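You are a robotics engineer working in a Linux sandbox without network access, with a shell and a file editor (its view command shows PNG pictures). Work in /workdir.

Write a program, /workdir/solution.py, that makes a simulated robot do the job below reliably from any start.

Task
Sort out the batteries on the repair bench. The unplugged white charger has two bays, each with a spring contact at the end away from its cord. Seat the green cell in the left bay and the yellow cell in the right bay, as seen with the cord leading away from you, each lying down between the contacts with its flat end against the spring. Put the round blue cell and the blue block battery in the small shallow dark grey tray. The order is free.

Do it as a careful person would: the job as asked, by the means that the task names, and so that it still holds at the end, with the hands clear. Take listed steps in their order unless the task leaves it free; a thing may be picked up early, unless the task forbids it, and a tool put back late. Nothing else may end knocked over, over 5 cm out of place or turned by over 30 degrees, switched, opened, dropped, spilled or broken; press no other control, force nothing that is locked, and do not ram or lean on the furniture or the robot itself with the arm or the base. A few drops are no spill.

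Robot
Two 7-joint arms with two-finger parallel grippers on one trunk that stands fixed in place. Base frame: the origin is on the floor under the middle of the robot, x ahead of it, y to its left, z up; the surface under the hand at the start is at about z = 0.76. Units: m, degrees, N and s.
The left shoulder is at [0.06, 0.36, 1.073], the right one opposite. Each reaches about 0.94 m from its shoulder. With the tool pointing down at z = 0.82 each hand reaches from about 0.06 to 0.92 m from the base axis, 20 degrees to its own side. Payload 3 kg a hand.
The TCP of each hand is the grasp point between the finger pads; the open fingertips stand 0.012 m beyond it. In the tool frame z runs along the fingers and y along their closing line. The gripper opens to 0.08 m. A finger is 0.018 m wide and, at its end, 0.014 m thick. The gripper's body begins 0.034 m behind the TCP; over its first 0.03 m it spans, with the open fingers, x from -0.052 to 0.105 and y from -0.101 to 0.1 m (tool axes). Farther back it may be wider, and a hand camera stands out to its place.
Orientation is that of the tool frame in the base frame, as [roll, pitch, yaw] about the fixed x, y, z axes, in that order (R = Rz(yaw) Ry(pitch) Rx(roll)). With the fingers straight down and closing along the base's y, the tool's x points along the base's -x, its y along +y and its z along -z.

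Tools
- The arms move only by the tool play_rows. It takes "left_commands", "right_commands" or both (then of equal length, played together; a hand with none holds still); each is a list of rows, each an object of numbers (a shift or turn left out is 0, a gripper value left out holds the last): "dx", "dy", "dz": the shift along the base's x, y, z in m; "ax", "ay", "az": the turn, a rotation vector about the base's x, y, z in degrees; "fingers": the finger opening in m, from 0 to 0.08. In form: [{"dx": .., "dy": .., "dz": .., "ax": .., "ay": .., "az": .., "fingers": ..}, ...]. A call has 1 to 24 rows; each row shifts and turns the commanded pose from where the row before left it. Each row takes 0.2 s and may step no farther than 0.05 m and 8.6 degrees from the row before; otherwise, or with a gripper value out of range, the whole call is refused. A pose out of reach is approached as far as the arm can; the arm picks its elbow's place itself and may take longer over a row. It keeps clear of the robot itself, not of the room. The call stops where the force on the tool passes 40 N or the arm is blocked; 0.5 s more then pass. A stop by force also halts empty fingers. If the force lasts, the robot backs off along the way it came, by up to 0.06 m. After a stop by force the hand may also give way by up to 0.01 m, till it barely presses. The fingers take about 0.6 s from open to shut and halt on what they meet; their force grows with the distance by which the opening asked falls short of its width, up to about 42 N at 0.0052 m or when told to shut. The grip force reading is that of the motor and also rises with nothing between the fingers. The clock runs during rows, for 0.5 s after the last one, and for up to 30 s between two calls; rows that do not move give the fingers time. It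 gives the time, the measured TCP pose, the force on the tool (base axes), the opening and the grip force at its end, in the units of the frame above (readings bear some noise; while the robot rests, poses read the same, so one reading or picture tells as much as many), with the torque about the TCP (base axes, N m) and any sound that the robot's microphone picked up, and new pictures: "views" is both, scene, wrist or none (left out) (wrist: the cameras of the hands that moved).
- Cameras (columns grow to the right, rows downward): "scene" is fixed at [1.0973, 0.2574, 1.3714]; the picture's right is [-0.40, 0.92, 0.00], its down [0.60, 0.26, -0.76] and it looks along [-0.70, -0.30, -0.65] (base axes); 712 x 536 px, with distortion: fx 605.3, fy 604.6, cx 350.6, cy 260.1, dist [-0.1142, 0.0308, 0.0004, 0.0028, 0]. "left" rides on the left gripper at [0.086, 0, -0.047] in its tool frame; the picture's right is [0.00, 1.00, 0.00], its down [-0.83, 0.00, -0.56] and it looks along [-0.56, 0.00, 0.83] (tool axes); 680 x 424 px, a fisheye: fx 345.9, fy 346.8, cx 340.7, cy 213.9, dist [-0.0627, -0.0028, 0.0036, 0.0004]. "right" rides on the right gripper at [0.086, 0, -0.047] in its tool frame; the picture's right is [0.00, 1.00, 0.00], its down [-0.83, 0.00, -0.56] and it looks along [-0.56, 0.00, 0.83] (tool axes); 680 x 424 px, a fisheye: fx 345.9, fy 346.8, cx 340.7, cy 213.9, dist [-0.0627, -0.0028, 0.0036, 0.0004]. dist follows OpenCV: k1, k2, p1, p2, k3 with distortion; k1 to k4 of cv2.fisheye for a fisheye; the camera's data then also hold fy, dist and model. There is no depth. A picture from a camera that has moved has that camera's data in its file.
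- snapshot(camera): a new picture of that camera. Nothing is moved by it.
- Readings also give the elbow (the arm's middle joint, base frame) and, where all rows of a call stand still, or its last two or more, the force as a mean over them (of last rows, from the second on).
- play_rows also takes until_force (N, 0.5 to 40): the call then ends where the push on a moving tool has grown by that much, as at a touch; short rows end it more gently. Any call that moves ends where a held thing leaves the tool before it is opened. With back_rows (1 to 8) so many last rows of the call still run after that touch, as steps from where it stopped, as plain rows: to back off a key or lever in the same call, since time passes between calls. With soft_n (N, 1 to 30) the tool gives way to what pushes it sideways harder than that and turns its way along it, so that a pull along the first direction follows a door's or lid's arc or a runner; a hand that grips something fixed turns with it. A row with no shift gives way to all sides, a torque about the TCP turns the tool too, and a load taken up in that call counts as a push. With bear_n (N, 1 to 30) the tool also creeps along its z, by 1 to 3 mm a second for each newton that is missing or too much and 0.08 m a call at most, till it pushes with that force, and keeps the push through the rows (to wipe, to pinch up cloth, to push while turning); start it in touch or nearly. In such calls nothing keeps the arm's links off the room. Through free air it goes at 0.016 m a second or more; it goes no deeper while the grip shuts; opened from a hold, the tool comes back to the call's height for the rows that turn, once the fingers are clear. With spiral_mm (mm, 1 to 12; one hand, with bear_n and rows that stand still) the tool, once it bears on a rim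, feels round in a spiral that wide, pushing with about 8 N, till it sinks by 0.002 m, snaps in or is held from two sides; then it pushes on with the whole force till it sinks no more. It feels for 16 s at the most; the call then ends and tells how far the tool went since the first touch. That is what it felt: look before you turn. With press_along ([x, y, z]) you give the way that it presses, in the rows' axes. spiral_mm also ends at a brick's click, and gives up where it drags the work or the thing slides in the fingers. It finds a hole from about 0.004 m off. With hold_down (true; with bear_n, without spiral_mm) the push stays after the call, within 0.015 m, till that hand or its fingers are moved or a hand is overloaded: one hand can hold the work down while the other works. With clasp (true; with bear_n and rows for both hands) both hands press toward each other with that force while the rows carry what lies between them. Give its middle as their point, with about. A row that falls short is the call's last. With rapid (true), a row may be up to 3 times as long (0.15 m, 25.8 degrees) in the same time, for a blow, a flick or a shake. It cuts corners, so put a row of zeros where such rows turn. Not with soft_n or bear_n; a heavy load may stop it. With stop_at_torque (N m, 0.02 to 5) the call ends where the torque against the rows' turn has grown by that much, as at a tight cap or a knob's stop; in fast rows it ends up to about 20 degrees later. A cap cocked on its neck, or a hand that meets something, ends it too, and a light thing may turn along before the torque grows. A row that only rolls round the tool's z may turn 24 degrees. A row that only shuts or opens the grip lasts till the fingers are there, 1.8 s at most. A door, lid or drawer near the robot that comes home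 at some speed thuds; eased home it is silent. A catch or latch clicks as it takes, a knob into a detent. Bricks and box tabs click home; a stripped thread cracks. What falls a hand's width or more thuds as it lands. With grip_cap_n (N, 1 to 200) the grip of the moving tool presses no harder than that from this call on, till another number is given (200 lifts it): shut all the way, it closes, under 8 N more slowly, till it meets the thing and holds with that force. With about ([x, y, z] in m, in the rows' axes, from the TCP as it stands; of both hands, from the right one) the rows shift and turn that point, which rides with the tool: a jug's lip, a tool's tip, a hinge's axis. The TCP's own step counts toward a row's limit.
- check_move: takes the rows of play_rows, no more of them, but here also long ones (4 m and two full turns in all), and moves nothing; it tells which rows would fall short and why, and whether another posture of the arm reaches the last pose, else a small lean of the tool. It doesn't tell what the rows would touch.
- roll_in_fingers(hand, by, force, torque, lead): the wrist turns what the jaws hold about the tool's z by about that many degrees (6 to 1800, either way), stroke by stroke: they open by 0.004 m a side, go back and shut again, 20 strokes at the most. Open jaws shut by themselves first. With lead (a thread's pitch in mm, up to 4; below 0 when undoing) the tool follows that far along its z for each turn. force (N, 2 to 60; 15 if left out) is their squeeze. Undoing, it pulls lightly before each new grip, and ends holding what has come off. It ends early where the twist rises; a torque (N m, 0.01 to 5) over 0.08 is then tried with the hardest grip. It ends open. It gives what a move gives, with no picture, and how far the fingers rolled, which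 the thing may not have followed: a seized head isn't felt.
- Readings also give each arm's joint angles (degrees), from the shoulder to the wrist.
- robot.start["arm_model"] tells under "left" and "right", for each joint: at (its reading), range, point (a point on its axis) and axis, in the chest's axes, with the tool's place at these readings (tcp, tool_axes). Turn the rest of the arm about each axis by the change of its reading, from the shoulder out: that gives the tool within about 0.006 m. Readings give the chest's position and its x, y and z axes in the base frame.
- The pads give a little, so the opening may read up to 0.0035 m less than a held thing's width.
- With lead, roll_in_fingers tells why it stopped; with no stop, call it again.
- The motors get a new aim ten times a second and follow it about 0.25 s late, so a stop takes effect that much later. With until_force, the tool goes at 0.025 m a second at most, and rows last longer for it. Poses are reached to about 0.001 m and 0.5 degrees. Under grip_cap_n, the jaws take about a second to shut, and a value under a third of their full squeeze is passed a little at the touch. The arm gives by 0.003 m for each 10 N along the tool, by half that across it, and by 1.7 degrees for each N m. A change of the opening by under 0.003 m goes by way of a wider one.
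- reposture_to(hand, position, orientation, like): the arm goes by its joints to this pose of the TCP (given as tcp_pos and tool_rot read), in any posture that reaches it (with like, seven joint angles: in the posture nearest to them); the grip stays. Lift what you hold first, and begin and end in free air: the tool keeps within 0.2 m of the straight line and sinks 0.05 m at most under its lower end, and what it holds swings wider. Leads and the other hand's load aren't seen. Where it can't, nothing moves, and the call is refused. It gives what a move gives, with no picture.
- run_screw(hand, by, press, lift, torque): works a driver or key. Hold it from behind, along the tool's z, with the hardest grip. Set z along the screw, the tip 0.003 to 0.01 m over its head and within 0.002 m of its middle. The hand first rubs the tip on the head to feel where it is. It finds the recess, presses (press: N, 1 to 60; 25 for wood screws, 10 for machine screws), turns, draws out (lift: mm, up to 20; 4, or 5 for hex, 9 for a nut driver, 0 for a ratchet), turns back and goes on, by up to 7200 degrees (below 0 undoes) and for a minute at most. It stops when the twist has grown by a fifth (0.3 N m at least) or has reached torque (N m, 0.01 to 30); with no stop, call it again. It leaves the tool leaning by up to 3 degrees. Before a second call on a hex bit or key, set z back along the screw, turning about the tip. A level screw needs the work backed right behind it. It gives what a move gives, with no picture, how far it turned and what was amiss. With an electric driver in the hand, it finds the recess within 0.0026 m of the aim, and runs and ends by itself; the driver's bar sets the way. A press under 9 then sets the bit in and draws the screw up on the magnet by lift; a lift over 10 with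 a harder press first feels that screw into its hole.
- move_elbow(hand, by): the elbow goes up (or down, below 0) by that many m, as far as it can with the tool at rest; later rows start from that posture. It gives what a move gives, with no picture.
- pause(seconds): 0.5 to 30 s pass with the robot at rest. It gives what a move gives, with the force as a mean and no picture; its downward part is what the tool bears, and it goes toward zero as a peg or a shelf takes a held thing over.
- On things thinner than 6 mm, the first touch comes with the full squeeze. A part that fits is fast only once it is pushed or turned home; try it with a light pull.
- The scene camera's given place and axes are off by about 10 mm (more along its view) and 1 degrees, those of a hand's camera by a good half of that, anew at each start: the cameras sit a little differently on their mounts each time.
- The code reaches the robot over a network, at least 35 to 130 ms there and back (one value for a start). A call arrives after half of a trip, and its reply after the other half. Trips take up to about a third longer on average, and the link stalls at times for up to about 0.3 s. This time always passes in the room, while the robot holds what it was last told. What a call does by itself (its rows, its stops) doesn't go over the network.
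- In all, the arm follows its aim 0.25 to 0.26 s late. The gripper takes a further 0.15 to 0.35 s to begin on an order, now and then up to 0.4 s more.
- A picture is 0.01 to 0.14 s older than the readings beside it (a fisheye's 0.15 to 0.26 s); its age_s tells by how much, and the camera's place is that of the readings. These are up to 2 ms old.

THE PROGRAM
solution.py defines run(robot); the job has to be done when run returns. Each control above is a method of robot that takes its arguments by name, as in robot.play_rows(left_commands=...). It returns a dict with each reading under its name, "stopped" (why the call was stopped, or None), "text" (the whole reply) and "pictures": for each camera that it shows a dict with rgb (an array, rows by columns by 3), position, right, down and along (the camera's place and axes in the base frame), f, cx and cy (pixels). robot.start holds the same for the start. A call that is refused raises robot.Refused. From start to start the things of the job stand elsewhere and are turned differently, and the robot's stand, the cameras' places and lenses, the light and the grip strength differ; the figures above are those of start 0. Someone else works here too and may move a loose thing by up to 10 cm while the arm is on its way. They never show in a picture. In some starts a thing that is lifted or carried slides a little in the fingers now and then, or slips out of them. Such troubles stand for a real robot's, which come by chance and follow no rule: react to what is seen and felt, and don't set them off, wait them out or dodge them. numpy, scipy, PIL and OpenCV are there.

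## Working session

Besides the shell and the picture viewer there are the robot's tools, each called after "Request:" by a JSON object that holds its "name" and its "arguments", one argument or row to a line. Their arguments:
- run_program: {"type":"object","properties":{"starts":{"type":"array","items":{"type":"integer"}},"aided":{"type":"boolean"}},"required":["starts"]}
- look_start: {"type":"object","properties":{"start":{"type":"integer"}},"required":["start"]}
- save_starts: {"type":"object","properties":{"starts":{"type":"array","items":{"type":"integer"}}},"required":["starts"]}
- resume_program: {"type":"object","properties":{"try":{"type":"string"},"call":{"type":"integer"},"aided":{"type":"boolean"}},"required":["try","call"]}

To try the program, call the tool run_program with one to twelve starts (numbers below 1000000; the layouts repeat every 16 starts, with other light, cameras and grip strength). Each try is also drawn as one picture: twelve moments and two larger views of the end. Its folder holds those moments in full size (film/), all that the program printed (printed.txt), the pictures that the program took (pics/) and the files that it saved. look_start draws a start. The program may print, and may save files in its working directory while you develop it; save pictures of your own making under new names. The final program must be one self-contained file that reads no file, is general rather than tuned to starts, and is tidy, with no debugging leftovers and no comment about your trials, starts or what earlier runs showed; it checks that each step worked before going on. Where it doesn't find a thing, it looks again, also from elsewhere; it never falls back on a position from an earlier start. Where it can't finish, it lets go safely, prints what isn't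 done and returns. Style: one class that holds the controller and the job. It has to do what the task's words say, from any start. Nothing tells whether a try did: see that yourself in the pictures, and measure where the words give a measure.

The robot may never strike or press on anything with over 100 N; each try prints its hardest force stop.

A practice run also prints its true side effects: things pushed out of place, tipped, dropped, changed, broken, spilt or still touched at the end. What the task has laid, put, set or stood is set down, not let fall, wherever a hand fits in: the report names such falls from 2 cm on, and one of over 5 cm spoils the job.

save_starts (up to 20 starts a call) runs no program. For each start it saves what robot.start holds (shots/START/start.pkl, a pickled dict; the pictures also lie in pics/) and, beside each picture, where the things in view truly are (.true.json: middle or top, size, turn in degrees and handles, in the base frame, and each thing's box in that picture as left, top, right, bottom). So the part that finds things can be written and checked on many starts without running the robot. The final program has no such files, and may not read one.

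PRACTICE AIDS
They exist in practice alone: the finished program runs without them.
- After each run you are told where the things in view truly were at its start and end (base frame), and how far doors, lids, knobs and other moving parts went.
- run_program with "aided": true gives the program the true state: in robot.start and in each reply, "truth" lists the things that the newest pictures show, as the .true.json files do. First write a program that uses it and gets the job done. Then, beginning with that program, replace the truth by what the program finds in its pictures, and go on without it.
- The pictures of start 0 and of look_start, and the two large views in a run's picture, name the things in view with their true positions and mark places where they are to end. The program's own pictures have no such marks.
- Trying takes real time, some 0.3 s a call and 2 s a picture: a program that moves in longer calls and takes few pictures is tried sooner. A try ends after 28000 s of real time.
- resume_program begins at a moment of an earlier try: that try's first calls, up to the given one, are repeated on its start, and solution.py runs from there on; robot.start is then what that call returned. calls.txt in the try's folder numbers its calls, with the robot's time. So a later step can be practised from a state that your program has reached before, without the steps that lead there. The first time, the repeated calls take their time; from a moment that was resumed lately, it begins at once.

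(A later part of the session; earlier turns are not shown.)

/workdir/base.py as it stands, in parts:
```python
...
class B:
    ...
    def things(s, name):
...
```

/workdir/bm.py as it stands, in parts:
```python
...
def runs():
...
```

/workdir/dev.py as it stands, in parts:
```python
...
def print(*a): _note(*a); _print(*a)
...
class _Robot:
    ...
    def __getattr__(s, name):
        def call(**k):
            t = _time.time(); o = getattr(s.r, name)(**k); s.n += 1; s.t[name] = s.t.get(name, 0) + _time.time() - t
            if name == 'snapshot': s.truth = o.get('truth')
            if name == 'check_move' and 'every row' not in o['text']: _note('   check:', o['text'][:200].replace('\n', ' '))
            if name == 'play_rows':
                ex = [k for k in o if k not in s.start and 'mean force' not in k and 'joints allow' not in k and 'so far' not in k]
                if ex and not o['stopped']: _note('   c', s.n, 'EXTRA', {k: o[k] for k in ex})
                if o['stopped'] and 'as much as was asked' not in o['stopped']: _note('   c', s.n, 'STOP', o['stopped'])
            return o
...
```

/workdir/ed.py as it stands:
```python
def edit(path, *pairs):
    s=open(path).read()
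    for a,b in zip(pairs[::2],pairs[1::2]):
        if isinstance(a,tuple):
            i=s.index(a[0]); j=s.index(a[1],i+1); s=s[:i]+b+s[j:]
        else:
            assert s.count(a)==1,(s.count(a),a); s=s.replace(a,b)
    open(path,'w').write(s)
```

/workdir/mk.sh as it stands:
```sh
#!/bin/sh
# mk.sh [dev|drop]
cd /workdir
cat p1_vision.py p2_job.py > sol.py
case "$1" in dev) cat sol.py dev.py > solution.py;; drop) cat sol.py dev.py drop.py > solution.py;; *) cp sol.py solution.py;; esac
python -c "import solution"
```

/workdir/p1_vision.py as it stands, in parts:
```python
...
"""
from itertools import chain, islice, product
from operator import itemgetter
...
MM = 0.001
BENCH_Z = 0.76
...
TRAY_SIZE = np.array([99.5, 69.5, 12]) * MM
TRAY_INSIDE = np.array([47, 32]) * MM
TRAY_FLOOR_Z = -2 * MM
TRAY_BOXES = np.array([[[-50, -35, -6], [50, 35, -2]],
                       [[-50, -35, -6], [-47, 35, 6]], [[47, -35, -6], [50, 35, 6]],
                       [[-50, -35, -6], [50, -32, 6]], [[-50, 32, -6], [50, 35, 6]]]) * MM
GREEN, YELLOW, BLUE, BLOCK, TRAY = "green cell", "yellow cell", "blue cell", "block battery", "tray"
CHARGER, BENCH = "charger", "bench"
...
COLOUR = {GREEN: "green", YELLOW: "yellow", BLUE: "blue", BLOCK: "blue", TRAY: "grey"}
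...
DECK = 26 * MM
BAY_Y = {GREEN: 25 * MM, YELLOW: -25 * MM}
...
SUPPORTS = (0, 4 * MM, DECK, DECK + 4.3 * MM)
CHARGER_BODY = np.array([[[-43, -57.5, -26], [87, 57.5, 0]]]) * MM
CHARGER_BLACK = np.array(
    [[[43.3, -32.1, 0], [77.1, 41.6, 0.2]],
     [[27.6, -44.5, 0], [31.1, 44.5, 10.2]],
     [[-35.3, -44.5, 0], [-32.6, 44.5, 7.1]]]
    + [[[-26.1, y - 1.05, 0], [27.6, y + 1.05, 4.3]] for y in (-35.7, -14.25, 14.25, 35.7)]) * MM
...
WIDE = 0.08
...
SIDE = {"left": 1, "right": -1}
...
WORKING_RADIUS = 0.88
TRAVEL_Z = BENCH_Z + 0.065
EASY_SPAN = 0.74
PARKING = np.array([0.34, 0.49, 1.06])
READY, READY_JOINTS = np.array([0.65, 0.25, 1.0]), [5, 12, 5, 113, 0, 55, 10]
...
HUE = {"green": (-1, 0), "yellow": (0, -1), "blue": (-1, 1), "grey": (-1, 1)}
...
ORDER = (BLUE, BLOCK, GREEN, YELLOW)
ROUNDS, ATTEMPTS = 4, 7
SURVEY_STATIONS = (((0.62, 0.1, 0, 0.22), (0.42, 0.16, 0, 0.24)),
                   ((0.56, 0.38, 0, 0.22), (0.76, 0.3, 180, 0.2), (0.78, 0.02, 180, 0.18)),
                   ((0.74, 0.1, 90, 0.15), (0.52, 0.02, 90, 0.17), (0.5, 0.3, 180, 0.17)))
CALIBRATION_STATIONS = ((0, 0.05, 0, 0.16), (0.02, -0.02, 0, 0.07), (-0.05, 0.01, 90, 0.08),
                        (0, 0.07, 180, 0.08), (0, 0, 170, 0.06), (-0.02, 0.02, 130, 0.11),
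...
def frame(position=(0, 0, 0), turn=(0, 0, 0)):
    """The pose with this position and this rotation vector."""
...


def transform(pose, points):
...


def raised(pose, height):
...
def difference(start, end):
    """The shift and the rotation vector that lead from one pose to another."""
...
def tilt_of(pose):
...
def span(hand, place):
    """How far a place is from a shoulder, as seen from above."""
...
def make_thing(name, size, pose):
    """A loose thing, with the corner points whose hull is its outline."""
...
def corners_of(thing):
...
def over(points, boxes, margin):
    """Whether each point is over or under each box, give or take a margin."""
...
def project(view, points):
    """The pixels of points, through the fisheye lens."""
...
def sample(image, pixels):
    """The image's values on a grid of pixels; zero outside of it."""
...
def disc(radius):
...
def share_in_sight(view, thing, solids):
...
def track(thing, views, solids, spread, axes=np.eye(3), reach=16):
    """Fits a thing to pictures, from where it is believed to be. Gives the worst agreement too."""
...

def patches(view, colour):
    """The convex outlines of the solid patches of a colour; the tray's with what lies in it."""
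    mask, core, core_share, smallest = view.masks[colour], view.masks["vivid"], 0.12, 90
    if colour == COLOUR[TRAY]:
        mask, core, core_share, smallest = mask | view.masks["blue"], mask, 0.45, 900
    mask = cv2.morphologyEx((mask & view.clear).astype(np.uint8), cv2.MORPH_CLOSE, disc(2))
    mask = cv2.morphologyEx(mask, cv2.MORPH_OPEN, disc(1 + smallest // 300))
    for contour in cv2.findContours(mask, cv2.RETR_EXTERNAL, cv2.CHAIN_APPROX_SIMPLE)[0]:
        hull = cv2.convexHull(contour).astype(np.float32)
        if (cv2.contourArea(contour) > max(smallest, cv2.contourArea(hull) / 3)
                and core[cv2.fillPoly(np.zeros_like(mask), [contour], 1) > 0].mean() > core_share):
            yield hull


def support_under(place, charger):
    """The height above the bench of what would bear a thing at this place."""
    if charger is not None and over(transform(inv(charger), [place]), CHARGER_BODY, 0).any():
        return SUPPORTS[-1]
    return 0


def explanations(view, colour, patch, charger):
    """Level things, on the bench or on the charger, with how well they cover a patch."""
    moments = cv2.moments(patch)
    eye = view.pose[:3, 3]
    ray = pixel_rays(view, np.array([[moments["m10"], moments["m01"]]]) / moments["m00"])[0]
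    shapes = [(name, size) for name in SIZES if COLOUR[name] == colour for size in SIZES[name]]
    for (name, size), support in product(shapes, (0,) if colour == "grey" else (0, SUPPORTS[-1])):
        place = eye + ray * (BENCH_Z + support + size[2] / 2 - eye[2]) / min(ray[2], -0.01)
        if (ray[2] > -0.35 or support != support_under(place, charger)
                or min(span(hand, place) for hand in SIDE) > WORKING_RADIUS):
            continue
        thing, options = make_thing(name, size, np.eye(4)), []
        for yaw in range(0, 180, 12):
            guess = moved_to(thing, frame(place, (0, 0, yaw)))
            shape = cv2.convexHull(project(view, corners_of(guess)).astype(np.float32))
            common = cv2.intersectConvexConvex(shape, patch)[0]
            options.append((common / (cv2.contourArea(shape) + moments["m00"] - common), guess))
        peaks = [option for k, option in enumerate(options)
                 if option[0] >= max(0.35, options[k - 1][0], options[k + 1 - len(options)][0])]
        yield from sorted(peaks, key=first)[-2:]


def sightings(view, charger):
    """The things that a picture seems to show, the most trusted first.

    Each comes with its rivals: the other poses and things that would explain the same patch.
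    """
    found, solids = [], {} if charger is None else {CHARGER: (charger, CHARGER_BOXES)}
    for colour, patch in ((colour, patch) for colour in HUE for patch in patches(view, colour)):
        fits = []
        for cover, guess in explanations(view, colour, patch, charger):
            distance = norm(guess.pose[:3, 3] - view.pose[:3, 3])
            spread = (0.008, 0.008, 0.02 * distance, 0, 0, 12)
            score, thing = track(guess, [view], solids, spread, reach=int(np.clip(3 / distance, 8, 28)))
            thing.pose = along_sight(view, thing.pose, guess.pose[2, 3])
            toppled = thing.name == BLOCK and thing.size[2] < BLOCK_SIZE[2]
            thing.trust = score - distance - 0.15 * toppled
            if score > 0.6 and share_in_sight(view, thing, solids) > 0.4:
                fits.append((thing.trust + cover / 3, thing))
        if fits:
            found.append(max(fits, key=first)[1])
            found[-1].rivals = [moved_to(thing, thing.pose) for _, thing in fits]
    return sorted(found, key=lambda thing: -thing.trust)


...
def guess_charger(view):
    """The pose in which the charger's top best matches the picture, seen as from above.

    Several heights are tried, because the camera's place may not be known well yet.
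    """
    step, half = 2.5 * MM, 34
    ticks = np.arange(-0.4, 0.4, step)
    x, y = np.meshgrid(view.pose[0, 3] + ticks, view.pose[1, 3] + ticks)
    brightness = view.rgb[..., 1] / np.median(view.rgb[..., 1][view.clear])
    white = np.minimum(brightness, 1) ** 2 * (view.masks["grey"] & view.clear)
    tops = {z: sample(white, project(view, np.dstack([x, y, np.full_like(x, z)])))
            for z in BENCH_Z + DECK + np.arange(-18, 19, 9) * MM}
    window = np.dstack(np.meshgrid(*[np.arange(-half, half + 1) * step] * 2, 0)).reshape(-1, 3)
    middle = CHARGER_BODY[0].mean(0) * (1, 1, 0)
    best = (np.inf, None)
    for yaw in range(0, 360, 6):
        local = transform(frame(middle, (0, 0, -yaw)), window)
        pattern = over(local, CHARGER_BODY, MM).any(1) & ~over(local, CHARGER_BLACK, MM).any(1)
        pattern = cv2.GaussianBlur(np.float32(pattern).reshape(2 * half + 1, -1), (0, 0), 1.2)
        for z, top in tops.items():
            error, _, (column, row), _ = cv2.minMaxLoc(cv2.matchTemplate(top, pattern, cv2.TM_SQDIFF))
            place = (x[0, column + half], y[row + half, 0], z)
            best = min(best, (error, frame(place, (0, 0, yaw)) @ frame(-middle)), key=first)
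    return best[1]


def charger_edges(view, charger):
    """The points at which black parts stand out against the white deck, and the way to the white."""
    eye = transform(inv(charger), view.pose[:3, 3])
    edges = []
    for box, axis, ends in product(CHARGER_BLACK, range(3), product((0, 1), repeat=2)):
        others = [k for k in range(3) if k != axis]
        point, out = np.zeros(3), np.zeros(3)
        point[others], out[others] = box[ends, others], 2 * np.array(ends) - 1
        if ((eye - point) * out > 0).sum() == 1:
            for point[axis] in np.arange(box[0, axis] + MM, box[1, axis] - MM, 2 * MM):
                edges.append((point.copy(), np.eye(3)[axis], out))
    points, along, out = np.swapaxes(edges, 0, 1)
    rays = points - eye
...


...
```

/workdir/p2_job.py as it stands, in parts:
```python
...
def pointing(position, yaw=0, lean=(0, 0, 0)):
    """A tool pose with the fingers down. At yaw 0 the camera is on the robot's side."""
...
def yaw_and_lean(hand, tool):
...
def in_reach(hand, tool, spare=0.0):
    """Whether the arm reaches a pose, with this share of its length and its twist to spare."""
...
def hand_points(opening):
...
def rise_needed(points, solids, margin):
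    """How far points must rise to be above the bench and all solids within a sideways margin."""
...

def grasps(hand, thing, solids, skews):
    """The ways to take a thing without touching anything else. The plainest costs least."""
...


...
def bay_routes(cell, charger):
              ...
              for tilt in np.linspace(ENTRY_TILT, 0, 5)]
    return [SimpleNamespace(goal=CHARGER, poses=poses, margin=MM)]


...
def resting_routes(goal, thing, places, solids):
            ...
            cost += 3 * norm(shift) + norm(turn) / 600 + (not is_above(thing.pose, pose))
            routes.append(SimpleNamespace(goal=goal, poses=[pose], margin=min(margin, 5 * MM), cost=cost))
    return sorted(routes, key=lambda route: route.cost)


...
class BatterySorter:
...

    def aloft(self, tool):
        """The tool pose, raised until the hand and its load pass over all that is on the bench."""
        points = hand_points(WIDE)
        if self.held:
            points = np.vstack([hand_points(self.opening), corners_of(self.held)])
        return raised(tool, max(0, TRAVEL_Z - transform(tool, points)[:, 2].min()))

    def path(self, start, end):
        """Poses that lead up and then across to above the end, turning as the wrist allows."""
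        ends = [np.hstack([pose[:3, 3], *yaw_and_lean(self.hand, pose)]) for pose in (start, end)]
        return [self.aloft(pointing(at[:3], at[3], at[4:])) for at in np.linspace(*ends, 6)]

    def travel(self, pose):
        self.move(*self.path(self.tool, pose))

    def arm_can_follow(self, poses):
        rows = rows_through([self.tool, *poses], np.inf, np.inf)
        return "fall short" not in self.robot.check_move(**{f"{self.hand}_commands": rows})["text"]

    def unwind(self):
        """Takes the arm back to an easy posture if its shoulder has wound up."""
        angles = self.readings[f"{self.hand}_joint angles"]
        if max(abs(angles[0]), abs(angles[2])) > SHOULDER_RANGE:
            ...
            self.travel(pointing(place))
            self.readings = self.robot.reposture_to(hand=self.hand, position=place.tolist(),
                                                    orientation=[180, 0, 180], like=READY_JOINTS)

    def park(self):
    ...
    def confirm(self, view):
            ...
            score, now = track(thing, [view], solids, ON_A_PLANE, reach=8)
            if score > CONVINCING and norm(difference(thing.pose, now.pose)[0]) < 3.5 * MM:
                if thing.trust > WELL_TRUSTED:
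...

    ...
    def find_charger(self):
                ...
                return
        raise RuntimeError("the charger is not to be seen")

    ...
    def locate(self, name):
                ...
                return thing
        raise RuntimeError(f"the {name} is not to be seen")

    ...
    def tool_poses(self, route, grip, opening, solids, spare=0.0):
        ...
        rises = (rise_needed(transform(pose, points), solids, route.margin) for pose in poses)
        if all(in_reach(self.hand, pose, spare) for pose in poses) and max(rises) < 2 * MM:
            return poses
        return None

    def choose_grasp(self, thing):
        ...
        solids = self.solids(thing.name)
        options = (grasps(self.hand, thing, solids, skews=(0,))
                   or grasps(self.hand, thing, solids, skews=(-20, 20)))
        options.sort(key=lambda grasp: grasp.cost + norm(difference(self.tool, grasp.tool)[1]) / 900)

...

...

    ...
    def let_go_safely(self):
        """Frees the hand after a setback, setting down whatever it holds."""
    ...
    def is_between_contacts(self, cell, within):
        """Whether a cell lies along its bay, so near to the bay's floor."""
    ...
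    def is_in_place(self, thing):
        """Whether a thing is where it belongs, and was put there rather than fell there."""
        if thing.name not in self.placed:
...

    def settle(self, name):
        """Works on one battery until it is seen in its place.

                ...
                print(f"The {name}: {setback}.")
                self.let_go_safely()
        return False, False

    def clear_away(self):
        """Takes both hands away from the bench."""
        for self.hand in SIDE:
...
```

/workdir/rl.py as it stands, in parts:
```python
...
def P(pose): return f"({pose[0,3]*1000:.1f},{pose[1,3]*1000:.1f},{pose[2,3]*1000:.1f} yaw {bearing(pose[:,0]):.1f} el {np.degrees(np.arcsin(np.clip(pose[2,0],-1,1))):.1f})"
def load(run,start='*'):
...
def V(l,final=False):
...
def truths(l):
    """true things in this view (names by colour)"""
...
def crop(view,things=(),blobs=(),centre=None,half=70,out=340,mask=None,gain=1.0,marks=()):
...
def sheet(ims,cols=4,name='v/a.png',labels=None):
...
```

View /workdir/v/a.png

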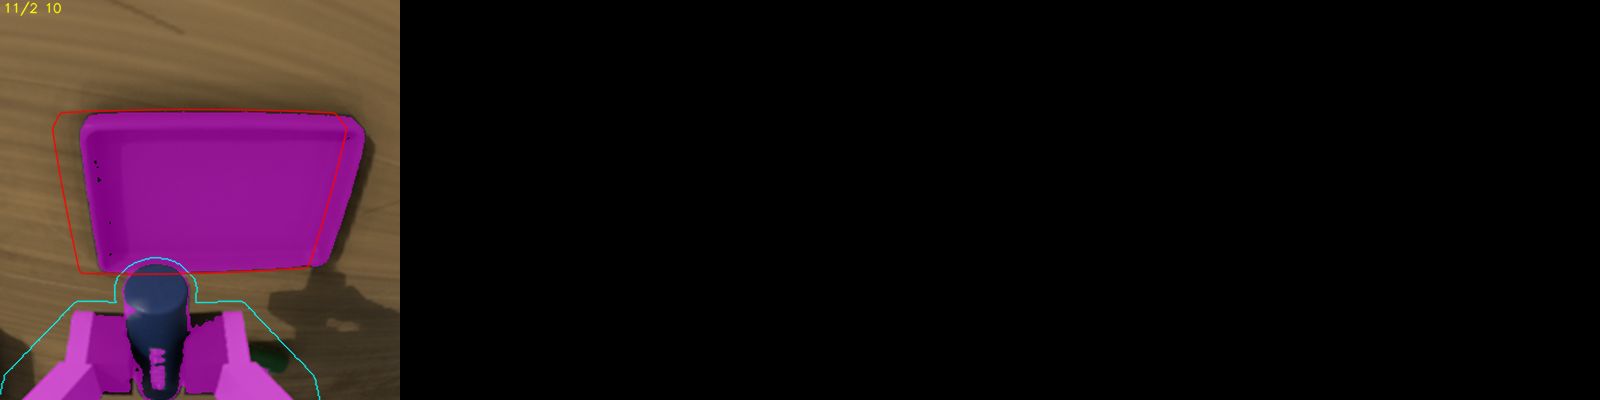

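```bash
cd /workdir && cp sol.py solA.py && python - <<'E'
from ed import edit
edit('p1_vision.py',
("def patches(view, colour):","def support_under"),'''def best_match(view, image, shape, yaws, heights):
    """The level pose in which a shape best matches an image of the view, seen as from above."""
    step, half = 2.5 * MM, 34
    ticks = np.arange(-0.45, 0.45, step)
    x, y = np.meshgrid(view.pose[0, 3] + ticks, view.pose[1, 3] + ticks)
    tops = {z: sample(image * view.clear, project(view, np.dstack([x, y, np.full_like(x, z)])))
            for z in heights}
    window = np.dstack(np.meshgrid(*[np.arange(-half, half + 1) * step] * 2, 0)).reshape(-1, 3)
    matches = []
    for yaw in yaws:
        pattern = np.float32(shape(transform(frame(turn=(0, 0, -yaw)), window)))
        pattern = cv2.GaussianBlur(pattern.reshape(2 * half + 1, -1), (0, 0), 1.2)
        for z, top in tops.items():
            errors = cv2.matchTemplate(top, pattern, cv2.TM_SQDIFF)
            error, _, (column, row), _ = cv2.minMaxLoc(errors)
            matches.append((error, frame((x[0, column + half], y[row + half, 0], z), (0, 0, yaw))))
    return min(matches, key=first)[1]


def guess_tray(view):
    pose = best_match(view, view.masks["grey"] + view.masks["blue"] * 0.4,
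                      lambda points: over(points, TRAY_BOXES, MM).any(1),
                      range(0, 180, 10), [BENCH_Z + TRAY_SIZE[2] / 2])
    return make_thing(TRAY, TRAY_SIZE, pose)


def patches(view, colour):
    """The convex outlines of the solid patches of a colour."""
    mask = (view.masks[colour] & view.clear).astype(np.uint8)
    mask = cv2.morphologyEx(mask, cv2.MORPH_CLOSE, disc(2))
    mask = cv2.morphologyEx(mask, cv2.MORPH_OPEN, disc(1))
    for contour in cv2.findContours(mask, cv2.RETR_EXTERNAL, cv2.CHAIN_APPROX_SIMPLE)[0]:
        hull = cv2.convexHull(contour).astype(np.float32)
        vivid = view.masks["vivid"][cv2.fillPoly(np.zeros_like(mask), [contour], 1) > 0]
        if cv2.contourArea(contour) > max(90, cv2.contourArea(hull) / 3) and vivid.mean() > 0.12:
            yield hull


''',
'product(shapes, (0,) if colour == "grey" else (0, SUPPORTS[-1]))','product(shapes, (0, SUPPORTS[-1]))',
'''    for colour, patch in ((colour, patch) for colour in HUE for patch in patches(view, colour)):
        fits = []
        for cover, guess in explanations(view, colour, patch, charger):
''','''    groups = [explanations(view, COLOUR[name], patch, charger)
              for name in CELLS for patch in patches(view, COLOUR[name])]
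    for group in [*groups, [(1, guess_tray(view))]]:
        fits = []
        for cover, guess in group:
''',
("    step, half = 2.5 * MM, 34\n    ticks = np.arange(-0.4, 0.4, step)","def charger_edges("),'''    middle = CHARGER_BODY[0].mean(0) * (1, 1, 0)

    def shape(points):
        return (over(points + middle, CHARGER_BODY, MM).any(1)
                & ~over(points + middle, CHARGER_BLACK, MM).any(1))

    brightness = view.rgb[..., 1] / np.median(view.rgb[..., 1][view.clear])
    white = np.minimum(brightness, 1) ** 2 * view.masks["grey"]
    heights = BENCH_Z + DECK + np.arange(-18, 19, 9) * MM
    return best_match(view, white, shape, range(0, 360, 6), heights) @ frame(-middle)


''')
E
./mk.sh dev
cat > h3.py <<'E'
from bm import *
import solA, multiprocessing as mp
cv2.setNumThreads(1)
def job(a):
    tag,i,l,T=a; v=V(l); out=[]
    sol.patches=lambda *a:[]; pa=solA.patches
    solA.patches=lambda v,c: pa(v,c) if c=='grey' else []
    for m in (solA,sol):
        S=[t for t in m.sightings(v,l['charger']) if t.name==TRAY]
        out.append((max([t.trust for t in S if norm(t.pose[:2,3]-T[:2,3])<0.025],default=None),max([(round(t.trust,2),P(t.pose)) for t in S if norm(t.pose[:2,3]-T[:2,3])>=0.025],default=None)))
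    solA.patches=pa
    vis=share_in_sight(v,make_thing(TRAY,TRAY_SIZE,T),{})>0.85 and norm(T[:3,3]-v.pose[:3,3])<0.45
    return tag,i,vis,out
if __name__=='__main__':
    J=[]
    for tag,L in runs():
        if int(tag.split('/')[0])<11: continue
        Ts=[x[1] for l in L for x in truths(l) if x[0]==TRAY]
        if not Ts: continue
        idx=[i for i,l in enumerate(L) if 'survey' in l['where']][:22]+[i for i,l in enumerate(L) if 'inspect' in l['where'] and 'calibrate' not in l['where']][:20]
        J+=[(tag,i,L[i],Ts[0]) for i in idx]
    with mp.Pool(2) as pool: R=pool.map(job,J)
    print(len(R),'visible',sum(r[2] for r in R))
    for k in (0,1):
        print('method',k,'hits visible',sum(r[2] and r[3][k][0] is not None for r in R),'all',sum(r[3][k][0] is not None for r in R))
        print(' missed',[r[:2] for r in R if r[2] and r[3][k][0] is None][:40])
        F=sorted([(r[3][k][1],r[0],r[1]) for r in R if r[3][k][1]],reverse=True); print(' false',len(F),F[:8])
E
OMP_NUM_THREADS=1 python h3.py | tail
```

```text
459 visible 237
method 0 hits visible 205 all 253
 missed [('11/12', 10), ('11/12', 17), ('11/12', 39), ('11/8', 37), ('11/8', 13), ('11/8', 24), ('11/8', 36), ('11/8', 38), ('11/8', 44), ('11/8', 48), ('11/8', 61), ('12/14', 8), ('12/14', 19), ('12/24', 17), ('12/24', 24), ('12/24', 40), ('12/4', 45), ('13/9', 14), ('13/9', 26), ('13/9', 31), ('14/11', 2), ('14/11', 4), ('14/11', 11), ('14/11', 12), ('14/11', 13), ('14/11', 38), ('14/11', 40), ('14/11', 21), ('14/11', 32), ('14/11', 47), ('14/11', 54), ('14/21', 21)]
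 false 22 [((0.53, '(440.0,-3.1,766.0 yaw 160.4 el 0.0)'), '11/3', 43), ((0.47, '(313.5,447.6,766.0 yaw 90.2 el 0.0)'), '13/6', 61), ((0.35, '(812.2,43.4,766.0 yaw 88.4 el 0.0)'), '13/21', 97), ((0.33, '(811.3,41.8,766.0 yaw 88.3 el 0.0)'), '13/21', 19), ((0.32, '(811.6,46.3,766.0 yaw 89.2 el 0.0)'), '13/21', 81), ((0.31, '(810.0,41.4,766.0 yaw 89.3 el 0.0)'), '13/21', 39), ((0.3, '(810.8,41.6,766.0 yaw 88.5 el 0.0)'), '13/21', 45), ((0.3, '(810.2,41.6,766.0 yaw 89.0 el 0.0)'), '13/21', 13)]
method 1 hits visible 227 all 285
 missed [('11/8', 13), ('12/24', 17), ('12/24', 40), ('13/9', 15), ('13/9', 25), ('13/9', 30), ('14/11', 2), ('14/11', 38), ('14/11', 32), ('14/11', 54)]
 false 30 [((0.53, '(904.3,427.1,766.0 yaw 66.1 el 0.0)'), '12/24', 35), ((0.5, '(439.5,-4.5,766.0 yaw 160.4 el 0.0)'), '11/3', 43), ((0.48, '(530.3,19.9,766.0 yaw 97.7 el 0.0)'), '14/6', 29), ((0.46, '(880.2,-148.8,766.0 yaw 38.9 el 0.0)'), '11/3', 44), ((0.37, '(925.7,472.9,766.0 yaw 67.2 el 0.0)'), '14/21', 39), ((0.35, '(972.0,-152.6,766.0 yaw 88.2 el 0.0)'), '12/14', 49), ((0.34, '(996.7,-156.7,766.0 yaw 145.4 el 0.0)'), '13/21', 54), ((0.33, '(990.2,-252.9,766.0 yaw 125.7 el 0.0)'), '11/12', 33)]
```

```bash
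cd /workdir && python - <<'E'
from ed import edit
edit('p1_vision.py',
("def support_under","def explanations"),'''def could_rest(place, support, charger):
    """Whether a place is within reach, and something bears a thing so high above the bench."""
    on_charger = charger is not None and over(transform(inv(charger), [place]), CHARGER_BODY, 0)
    return (bool(on_charger) == (support > 0)
            and min(span(hand, place) for hand in SIDE) < WORKING_RADIUS)


''',
'''        if (ray[2] > -0.35 or support != support_under(place, charger)
                or min(span(hand, place) for hand in SIDE) > WORKING_RADIUS):
''','''        if ray[2] > -0.35 or not could_rest(place, support, charger):
''',
("def guess_tray(view):","def patches"),'''def tray_explanations(view, charger):
    """The tray where the grey and what may lie in it best match its shape, with a full cover."""
    pose = best_match(view, view.masks["grey"] + 0.4 * view.masks["blue"],
                      lambda points: over(points, TRAY_BOXES, MM).any(1),
                      range(0, 180, 10), [BENCH_Z + TRAY_SIZE[2] / 2])
    if could_rest(pose[:3, 3], 0, charger):
        yield 1, make_thing(TRAY, TRAY_SIZE, pose)


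''',
'[*groups, [(1, guess_tray(view))]]','[*groups, tray_explanations(view, charger)]')
E
./mk.sh dev
cat > h4.py <<'E'
from bm import *
ims=[];lab=[]
for r,s,i in [(11,8,13),(12,24,17),(12,24,40),(13,9,15),(13,9,25),(14,11,2),(14,11,38),(14,11,32),(11,3,43),(14,6,29),(11,3,44),(12,24,35)]:
    l=load(r,s)[i]; v=V(l); sol.could_rest=lambda *a:True
    g=next(tray_explanations(v,None))[1]; d=norm(g.pose[:3,3]-v.pose[:3,3])
    sc,t=track(g,[v],{},(0.008,0.008,0.02*d,0,0,12),reach=int(np.clip(3/d,8,28)))
    ims.append(crop(v,[g,t],half=min(200,30/d),out=350,gain=1.3)); lab.append(f'{r}/{s} {i} {sc:.2f}')
sheet(ims,4,labels=lab)
E
python h4.py
```

```text
(no output)
```

View /workdir/v/a.png

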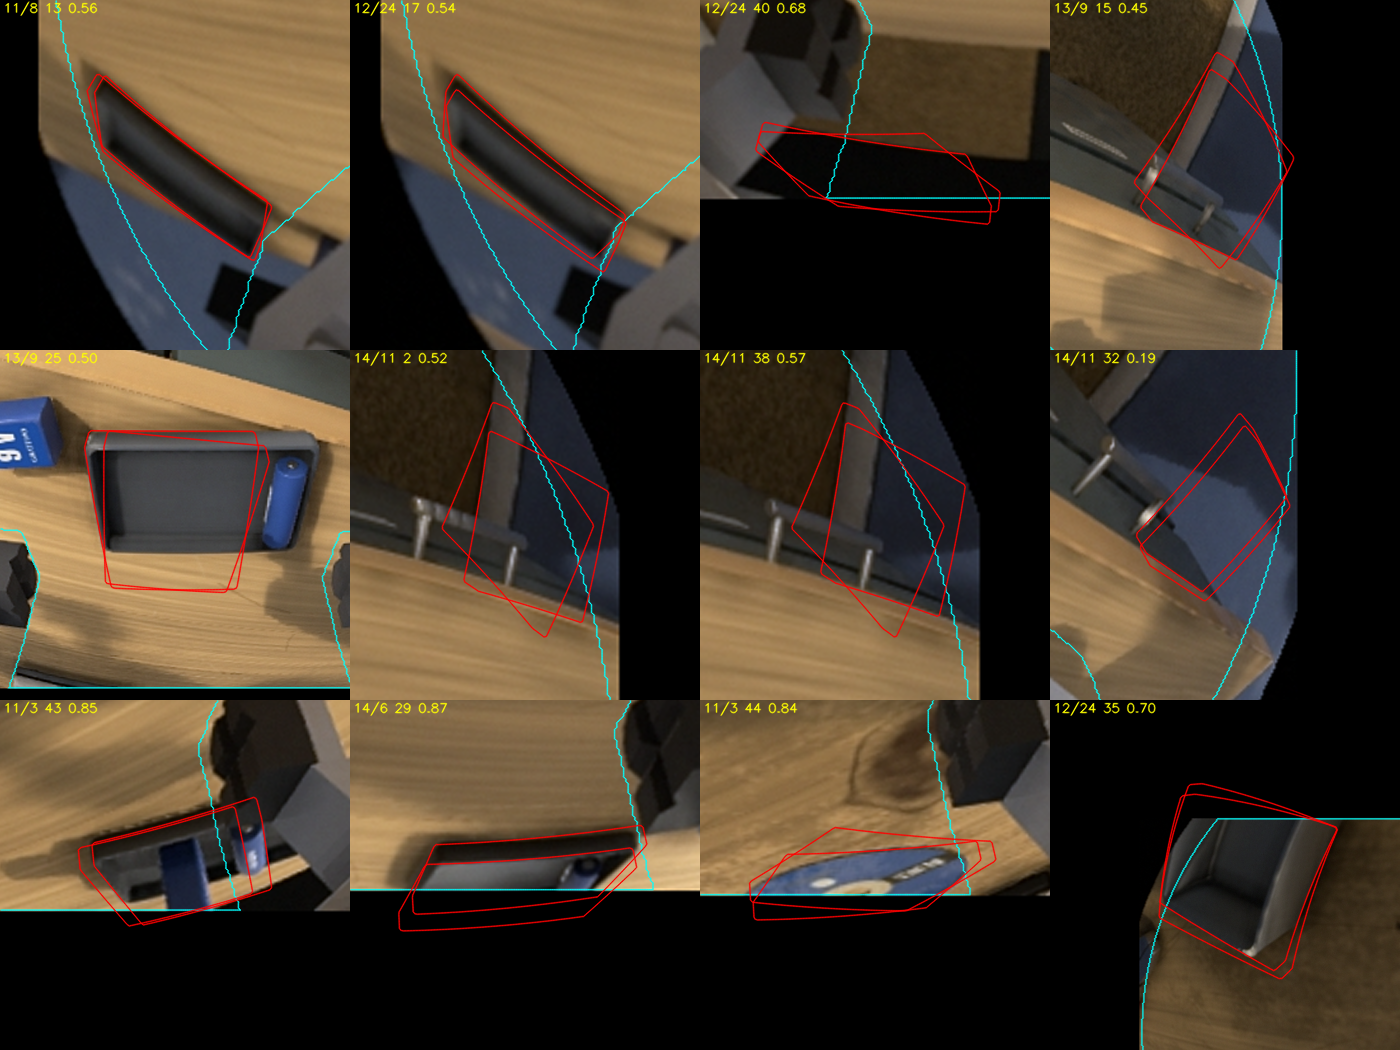

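```bash
cd /workdir && python - <<'E'
from ed import edit
edit('p1_vision.py',
("def best_match(","def patches"),'''def best_match(view, image, body, holes, yaws, heights):
    """The level pose in which a shape best matches an image of the view, seen as from above.

    The image is 1 on the shape and 0 beside it. The shape is a box, less some others.
    """
    step, half = 2.5 * MM, 38
    ticks = np.arange(-0.5, 0.5, step)
    x, y = np.meshgrid(view.pose[0, 3] + ticks, view.pose[1, 3] + ticks)
    image = (image - 0.5) * view.clear
    tops = [sample(image, project(view, np.dstack([x, y, np.full_like(x, z)]))) for z in heights]
    window = np.dstack(np.meshgrid(*[np.arange(-half, half + 1) * step] * 2, 0)).reshape(-1, 3)
    middle = body[0].mean(0) * (1, 1, 0)
    matches = []
    for yaw in yaws:
        points = transform(frame(middle, (0, 0, -yaw)), window)
        shape = over(points, body, MM)[:, 0] & ~over(points, holes, MM).any(1)
        pattern = np.float32(shape - 0.5 * over(points, body, 15 * MM)[:, 0])
        for z, top in zip(heights, tops):
            scores = cv2.matchTemplate(top, pattern.reshape(2 * half + 1, -1), cv2.TM_CCORR)
            _, score, _, (column, row) = cv2.minMaxLoc(cv2.GaussianBlur(scores, (0, 0), 1.2))
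            matches.append((score, frame((x[0, column + half], y[row + half, 0], z), (0, 0, yaw))))
    return max(matches, key=first)[1] @ frame(-middle)


''',
'''def sightings(view''','''def tray_explanations(view, charger):
    """The tray where grey, with any blue things in it, best matches its shape."""
    pose = best_match(view, view.masks["grey"] | view.masks["blue"], TRAY_BOXES[:1], TRAY_BOXES[:0],
                      range(0, 180, 10), [BENCH_Z + TRAY_SIZE[2] / 2])
    if could_rest(pose[:3, 3], 0, charger):
        yield 1, make_thing(TRAY, TRAY_SIZE, pose)


def sightings(view''',
("    middle = CHARGER_BODY[0].mean(0) * (1, 1, 0)","def charger_edges("),'''    brightness = view.rgb[..., 1] / np.median(view.rgb[..., 1][view.clear])
    white = np.minimum(brightness, 1) ** 2 * view.masks["grey"]
    heights = BENCH_Z + DECK + np.arange(-18, 19, 9) * MM
    return best_match(view, white, CHARGER_BODY, CHARGER_BLACK, range(0, 360, 6), heights)


''')
E
./mk.sh dev; OMP_NUM_THREADS=1 python h3.py | tail -3;  OMP_NUM_THREADS=1 python c3.py | tail -22 | cut -c1-140
```

```text
method 1 hits visible 235 all 289
 missed [('11/8', 13), ('12/24', 17)]
 false 8 [((0.56, '(905.7,427.8,766.0 yaw 66.2 el 0.0)'), '12/24', 35), ((0.38, '(878.3,-266.1,766.0 yaw 79.1 el 0.0)'), '14/6', 9), ((0.31, '(886.2,-264.5,766.0 yaw 165.2 el 0.0)'), '12/4', 35), ((0.25, '(900.8,355.9,766.0 yaw 37.3 el 0.0)'), '13/6', 43), ((0.22, '(801.0,52.1,766.0 yaw 90.0 el 0.0)'), '12/14', 0), ((0.2, '(880.0,-202.4,766.0 yaw 10.5 el 0.0)'), '14/13', 0), ((0.18, '(886.2,-204.4,766.0 yaw 3.9 el 0.0)'), '13/9', 1), ((0.14, '(927.9,-260.4,766.0 yaw 88.6 el 0.0)'), '14/11', 3)]
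633 633 0.6724704093317534
```

```bash
cd /workdir && python - <<'E'
from ed import edit
edit('p1_vision.py','ROUNDS, ATTEMPTS = 4, 7','ROUNDS, ATTEMPTS = 3, 7',
'from itertools import','from contextlib import suppress\nfrom itertools import',
'TRAVEL_Z = BENCH_Z + 0.065\n','TRAVEL_Z = BENCH_Z + 0.065\nLOAD_CLEARANCE, LOAD_MARGIN = 0.02, 0.06\n',
("SURVEY_STATIONS = ","CALIBRATION_STATIONS"),'''SURVEY_STATIONS = (((0.62, 0.1, 0, 0.22), (0.42, 0.16, 0, 0.24)),
                   ((0.56, 0.42, 0, 0.22), (0.76, 0.3, 180, 0.2), (0.78, 0.02, 180, 0.18)),
                   ((0.74, 0.1, 90, 0.15), (0.52, 0.02, 90, 0.17), (0.5, 0.3, 180, 0.17)))
''')
edit('p2_job.py',
("    def aloft(self, tool):","    def travel("),'''    def aloft(self, tool):
        """The tool pose, raised until the hand and its load pass over all that is on the bench.

        Where the tall things stand is mostly known. A load is then carried low, as befits
        something that may fall.
        """
        if not self.held:
            return raised(tool, max(0, TRAVEL_Z - transform(tool, hand_points(WIDE))[:, 2].min()))
        points = transform(tool, np.vstack([hand_points(self.opening), corners_of(self.held)]))
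        solids = self.solids(self.held.name)
        rise = TRAVEL_Z - points[:, 2].min()
        if {BLOCK, CHARGER} <= {self.held.name, *solids}:
            rise = rise_needed(points, solids, LOAD_MARGIN) + LOAD_CLEARANCE
        return raised(tool, max(0, rise))

    def path(self, start, end):
        """Poses that lead up and then across to above the end, turning as the wrist allows."""
        ends = [np.hstack([pose[:3, 3], *yaw_and_lean(self.hand, pose)]) for pose in (start, end)]
        count = max(6, int(norm(difference(start, end)[0]) / LOAD_MARGIN) + 2)
        return [self.aloft(pointing(at[:3], at[3], at[4:])) for at in np.linspace(*ends, count)]

''',
'''            self.readings = self.robot.reposture_to(hand=self.hand, position=place.tolist(),
                                                    orientation=[180, 0, 180], like=READY_JOINTS)
''','''            with suppress(self.robot.Refused):
                self.readings = self.robot.reposture_to(
                    hand=self.hand, position=place.tolist(), orientation=[180, 0, 180],
                    like=READY_JOINTS)
''',
'now.pose)[0]) < 3.5 * MM','now.pose)[0]) < 5 * MM',
'poses=poses, margin=MM)]','poses=poses, margin=MM, slack=2 * MM)]',
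'''            routes.append(SimpleNamespace(goal=goal, poses=[pose], margin=min(margin, 5 * MM), cost=cost))
''','''            routes.append(SimpleNamespace(goal=goal, poses=[pose], margin=min(margin, 5 * MM),
                                          slack=4 * MM, cost=cost))
''',
'''        if all(in_reach(self.hand, pose, spare) for pose in poses) and max(rises) < 2 * MM:
''','''        if all(in_reach(self.hand, pose, spare) for pose in poses) and max(rises) < route.slack:
''',
'raise RuntimeError("the charger is not to be seen")','raise LookupError("the charger is not to be seen")',
'raise RuntimeError(f"the {name} is not to be seen")','raise LookupError(f"the {name} is not to be seen")',
('''        """Whether a thing is where it belongs''',"    def settle("),'''        """Whether a thing is where it belongs, and was put there if the hand can get at it."""
        if thing.name in BAY_Y:
            return thing.name in self.placed and self.is_between_contacts(thing, 9 * MM)
        if TRAY not in self.things:
            raise RuntimeError("the tray is no longer where it was")
        if thing.name not in self.placed and grasps(self.hand, thing, self.solids(thing.name)):
            return False
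        corners = transform(inv(self.things[TRAY].pose), corners_of(thing))
        return ((abs(corners[:, :2]) < TRAY_INSIDE + 2.5 * MM).all() and tilt_of(thing.pose) < 8
                and corners[:, 2].min() < TRAY_FLOOR_Z + 4 * MM)

''',
'def grasps(hand, thing, solids, skews):','def grasps(hand, thing, solids, skews=(0,)):',
'''        options = (grasps(self.hand, thing, solids, skews=(0,))
                   or grasps(self.hand, thing, solids, skews=(-20, 20)))
''','''        options = grasps(self.hand, thing, solids) or grasps(self.hand, thing, solids, (-20, 20))
''',
'''                self.let_go_safely()
''','''                self.let_go_safely()
            except LookupError as loss:
                print(f"The {name}: {loss}.")
                break
''')
edit('dev.py','''            t = _time.time(); o = getattr''','''            if sum(s.t.values()) > 1700: raise SystemExit('dev time cap')
            t = _time.time(); o = getattr''')
E
./mk.sh drop; grep -n "found no way" -B2 -A2 runs/014_start6/log.txt | cut -c1-150
python - <<'E'
from rl import *
L=load(14,6)
for i,l in enumerate(L):
    if 'insert' in l['where']: print(i,l['held'].name)
L2=load(14,11); L3=load(14,13)
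ls=[l for l in L+L2+L3 if 'insert' in l['where']]
sheet([crop(V(l),[],centre=project(V(l),(l['tool']@l['held'].pose)[:3,3])+(0,-30),half=110,out=400,gain=1.4) for l in ls],3)
E
```

```text
99-  [1030s v103 c557 l] inspect blue cell (551.7,-4.3,771.0 yaw 16.1 el 0.0) 0.97 votes 0.0 q 6 37 30
100-The blue cell: the hand cannot get at it.
101:The blue cell: it found no way there; nothing moved.
102-  [1060s v106 c572 r] inspect blue cell (551.9,-4.4,771.0 yaw 16.3 el 0.0) 0.95 votes 0.0 q -21 67 70
103-The blue cell: the hand cannot get at it.
--
107-  [1116s v114 c602 l] inspect blue cell (551.4,-4.2,771.0 yaw 15.5 el 0.0) 0.96 votes 0.0 q -20 58 64
108-The blue cell: the hand cannot get at it.
109:The blue cell: it found no way there; nothing moved.
110-  [1145s v117 c617 r] inspect blue cell (551.7,-4.5,771.0 yaw 15.8 el 0.0) 0.93 votes 0.0 q -22 66 70
111-The blue cell: the hand cannot get at it.
54 green cell
69 yellow cell
```

View /workdir/v/a.png

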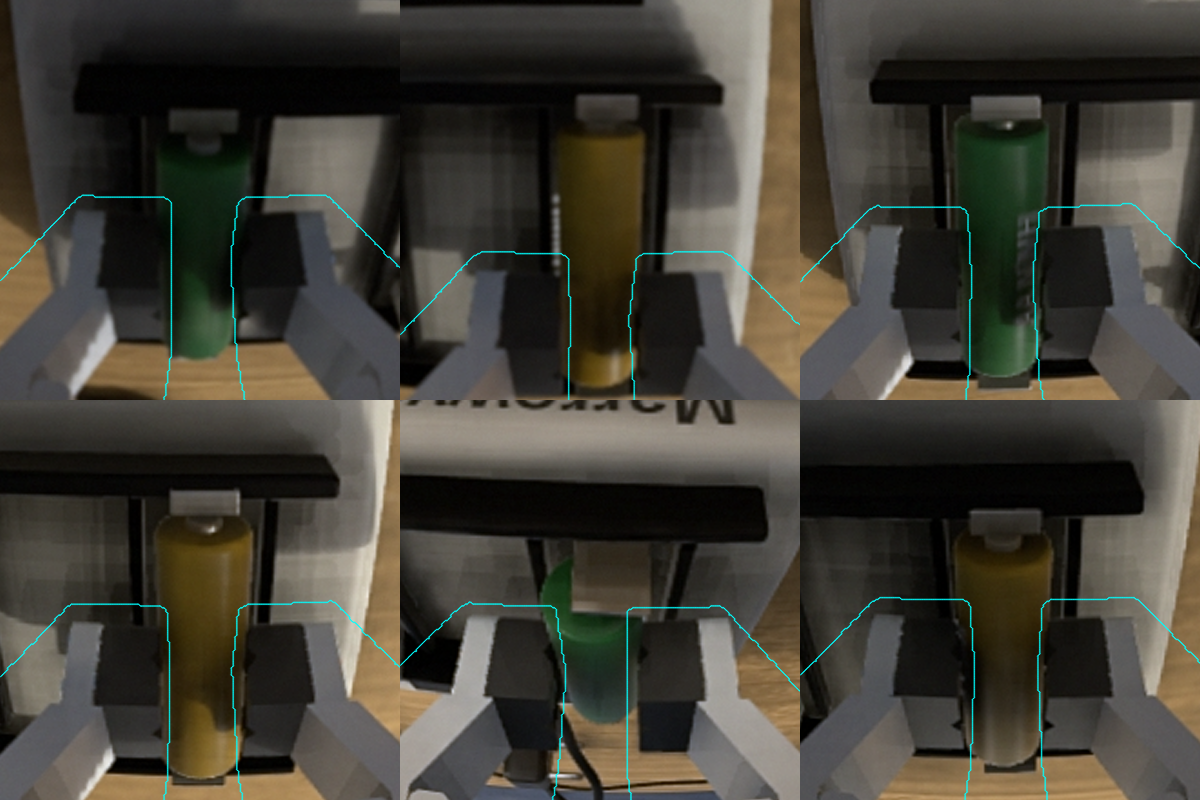

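```bash
cd /workdir && grep -v "blue cell" runs/014_start13/log.txt | sed -n '/inspect green/,$p' | cut -c1-175 | head -32
```

```text
  [422s v49 c249 l] inspect green cell (658.3,243.8,767.0 yaw -59.6 el 0.0) 0.99 votes 2.0 q 33 29 -24
  [422s v49 c250 l] grasp cost 3.91 open 0.034 grip (0.0,0.0,7.9 yaw -180.0 el 12.0)
  [439s v51 c263 l]   held (-0.2,0.0,8.1 yaw 180.0 el 12.1) -> (-0.4,0.4,8.0 yaw -179.9 el 11.8) ag 0.99 votes 3.00
   c 265 STOP stopped in row 14 (left hand): the held thing left the tool; the commanded pose is now the measured one
The green cell: it slipped out of the fingers.
  [456s v53 c275 l] inspect green cell (650.0,133.3,767.0 yaw -35.7 el 0.0) 1.00 votes 2.0 q 18 44 6
  [456s v53 c276 l] grasp cost 3.91 open 0.034 grip (0.0,-0.0,7.9 yaw 180.0 el 12.0)
  [476s v55 c289 l]   held (-0.4,0.0,8.7 yaw 180.0 el 12.1) -> (-0.3,0.6,8.9 yaw -179.4 el 11.9) ag 0.95 votes 3.00
  [480s v56 c294 l]   held (-0.3,0.6,8.9 yaw -179.4 el 11.9) -> (1.2,1.2,9.1 yaw -179.5 el 15.9) ag 0.94 votes 4.00
  [487s v56 c298 l]   feel 10 False left [0.7 0.4 0.9] [-1.0, -0.6, 1.7]
  [488s v57 c300 l]   held (1.2,1.2,9.1 yaw -179.5 el 15.9) -> (1.3,1.5,9.1 yaw -178.7 el 15.5) ag 0.59 votes 4.00
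  [488s v57 c300 l] release (708.1,26.7,797.9 yaw -0.6 el 0.2) F [0.6, 0.2, -0.5] (-2.3,23.9,11.9 yaw 1.2 el 0.2)
  [499s v57 c307 l]   feel 12 True left [ 0.8 -0.5  8.3] [0.0, -0.3, 0.5]
  [499s v57 c307 l] pressed tip z 800.2 F [0.0, -0.3, 0.5]
  [510s v59 c315 l] inspect green cell (709.8,27.4,793.0 yaw -2.1 el 0.0) 0.99 votes 0.0 q 25 52 2
  [529s v61 c324 r] inspect yellow cell (664.2,-108.4,767.0 yaw -2.5 el 0.0) 0.93 votes 2.0 q -23 61 58
  [529s v61 c325 r] grasp cost 0.81 open 0.034 grip (-0.0,-0.0,7.6 yaw -0.0 el 10.0)
  [546s v63 c337 r]   held (-0.0,0.0,7.4 yaw 0.0 el 10.0) -> (0.6,-1.0,7.2 yaw 0.6 el 9.9) ag 0.93 votes 3.00
  [549s v63 c339 r] DROP yellow cell (682.3,-6.9,838.7 yaw -1.7 el -16.9)
The yellow cell: it slipped out of the fingers.
  [566s v65 c351 r] inspect yellow cell (645.0,-5.6,766.3 yaw 65.1 el 0.2) 0.90 votes 0.0 q 2 47 34
  [566s v65 c352 r] grasp cost 11.18 open 0.054 grip (-3.9,-0.0,8.6 yaw 90.0 el 0.0)
  [581s v67 c365 r]   held (-4.1,0.0,9.6 yaw 90.0 el 0.0) -> (-3.2,0.3,9.8 yaw 89.8 el 0.0) ag 0.99 votes 0.00
  [581s v67 c366 r]   route bench (540.0,0.0,767.0 yaw 43.0 el 0.0)
  [581s v67 c367 r]   route bench (540.0,0.0,767.0 yaw 43.0 el 0.0)
  [585s v68 c370 r]   held (-3.2,0.3,9.8 yaw 89.8 el 0.0) -> (-3.1,1.0,9.5 yaw 89.8 el 0.0) ag 1.00 votes 0.00
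  [585s v68 c371 r]   route bench (540.0,0.0,767.0 yaw 43.0 el 0.0)
  [592s v68 c373 r] release (540.5,0.4,766.8 yaw 43.0 el -0.0) F [-0.1, 1.0, 0.3] (-169.7,-8.1,-19.2 yaw 45.0 el -0.0)
  [612s v70 c384 r] inspect yellow cell (540.2,0.2,767.0 yaw -137.6 el 0.0) 0.80 votes 2.0 q -10 35 46
  [612s v70 c385 r] grasp cost 0.81 open 0.034 grip (-0.0,0.0,7.6 yaw -0.0 el 10.0)
  [629s v72 c397 r]   held (-0.5,0.0,8.4 yaw -0.0 el 9.8) -> (-0.5,0.9,8.7 yaw -0.4 el 10.4) ag 0.97 votes 3.00
  [637s v73 c403 r]   held (-0.5,0.9,8.7 yaw -0.4 el 10.4) -> (-0.2,-1.0,8.6 yaw -0.6 el 10.3) ag 0.91 votes 4.00
```

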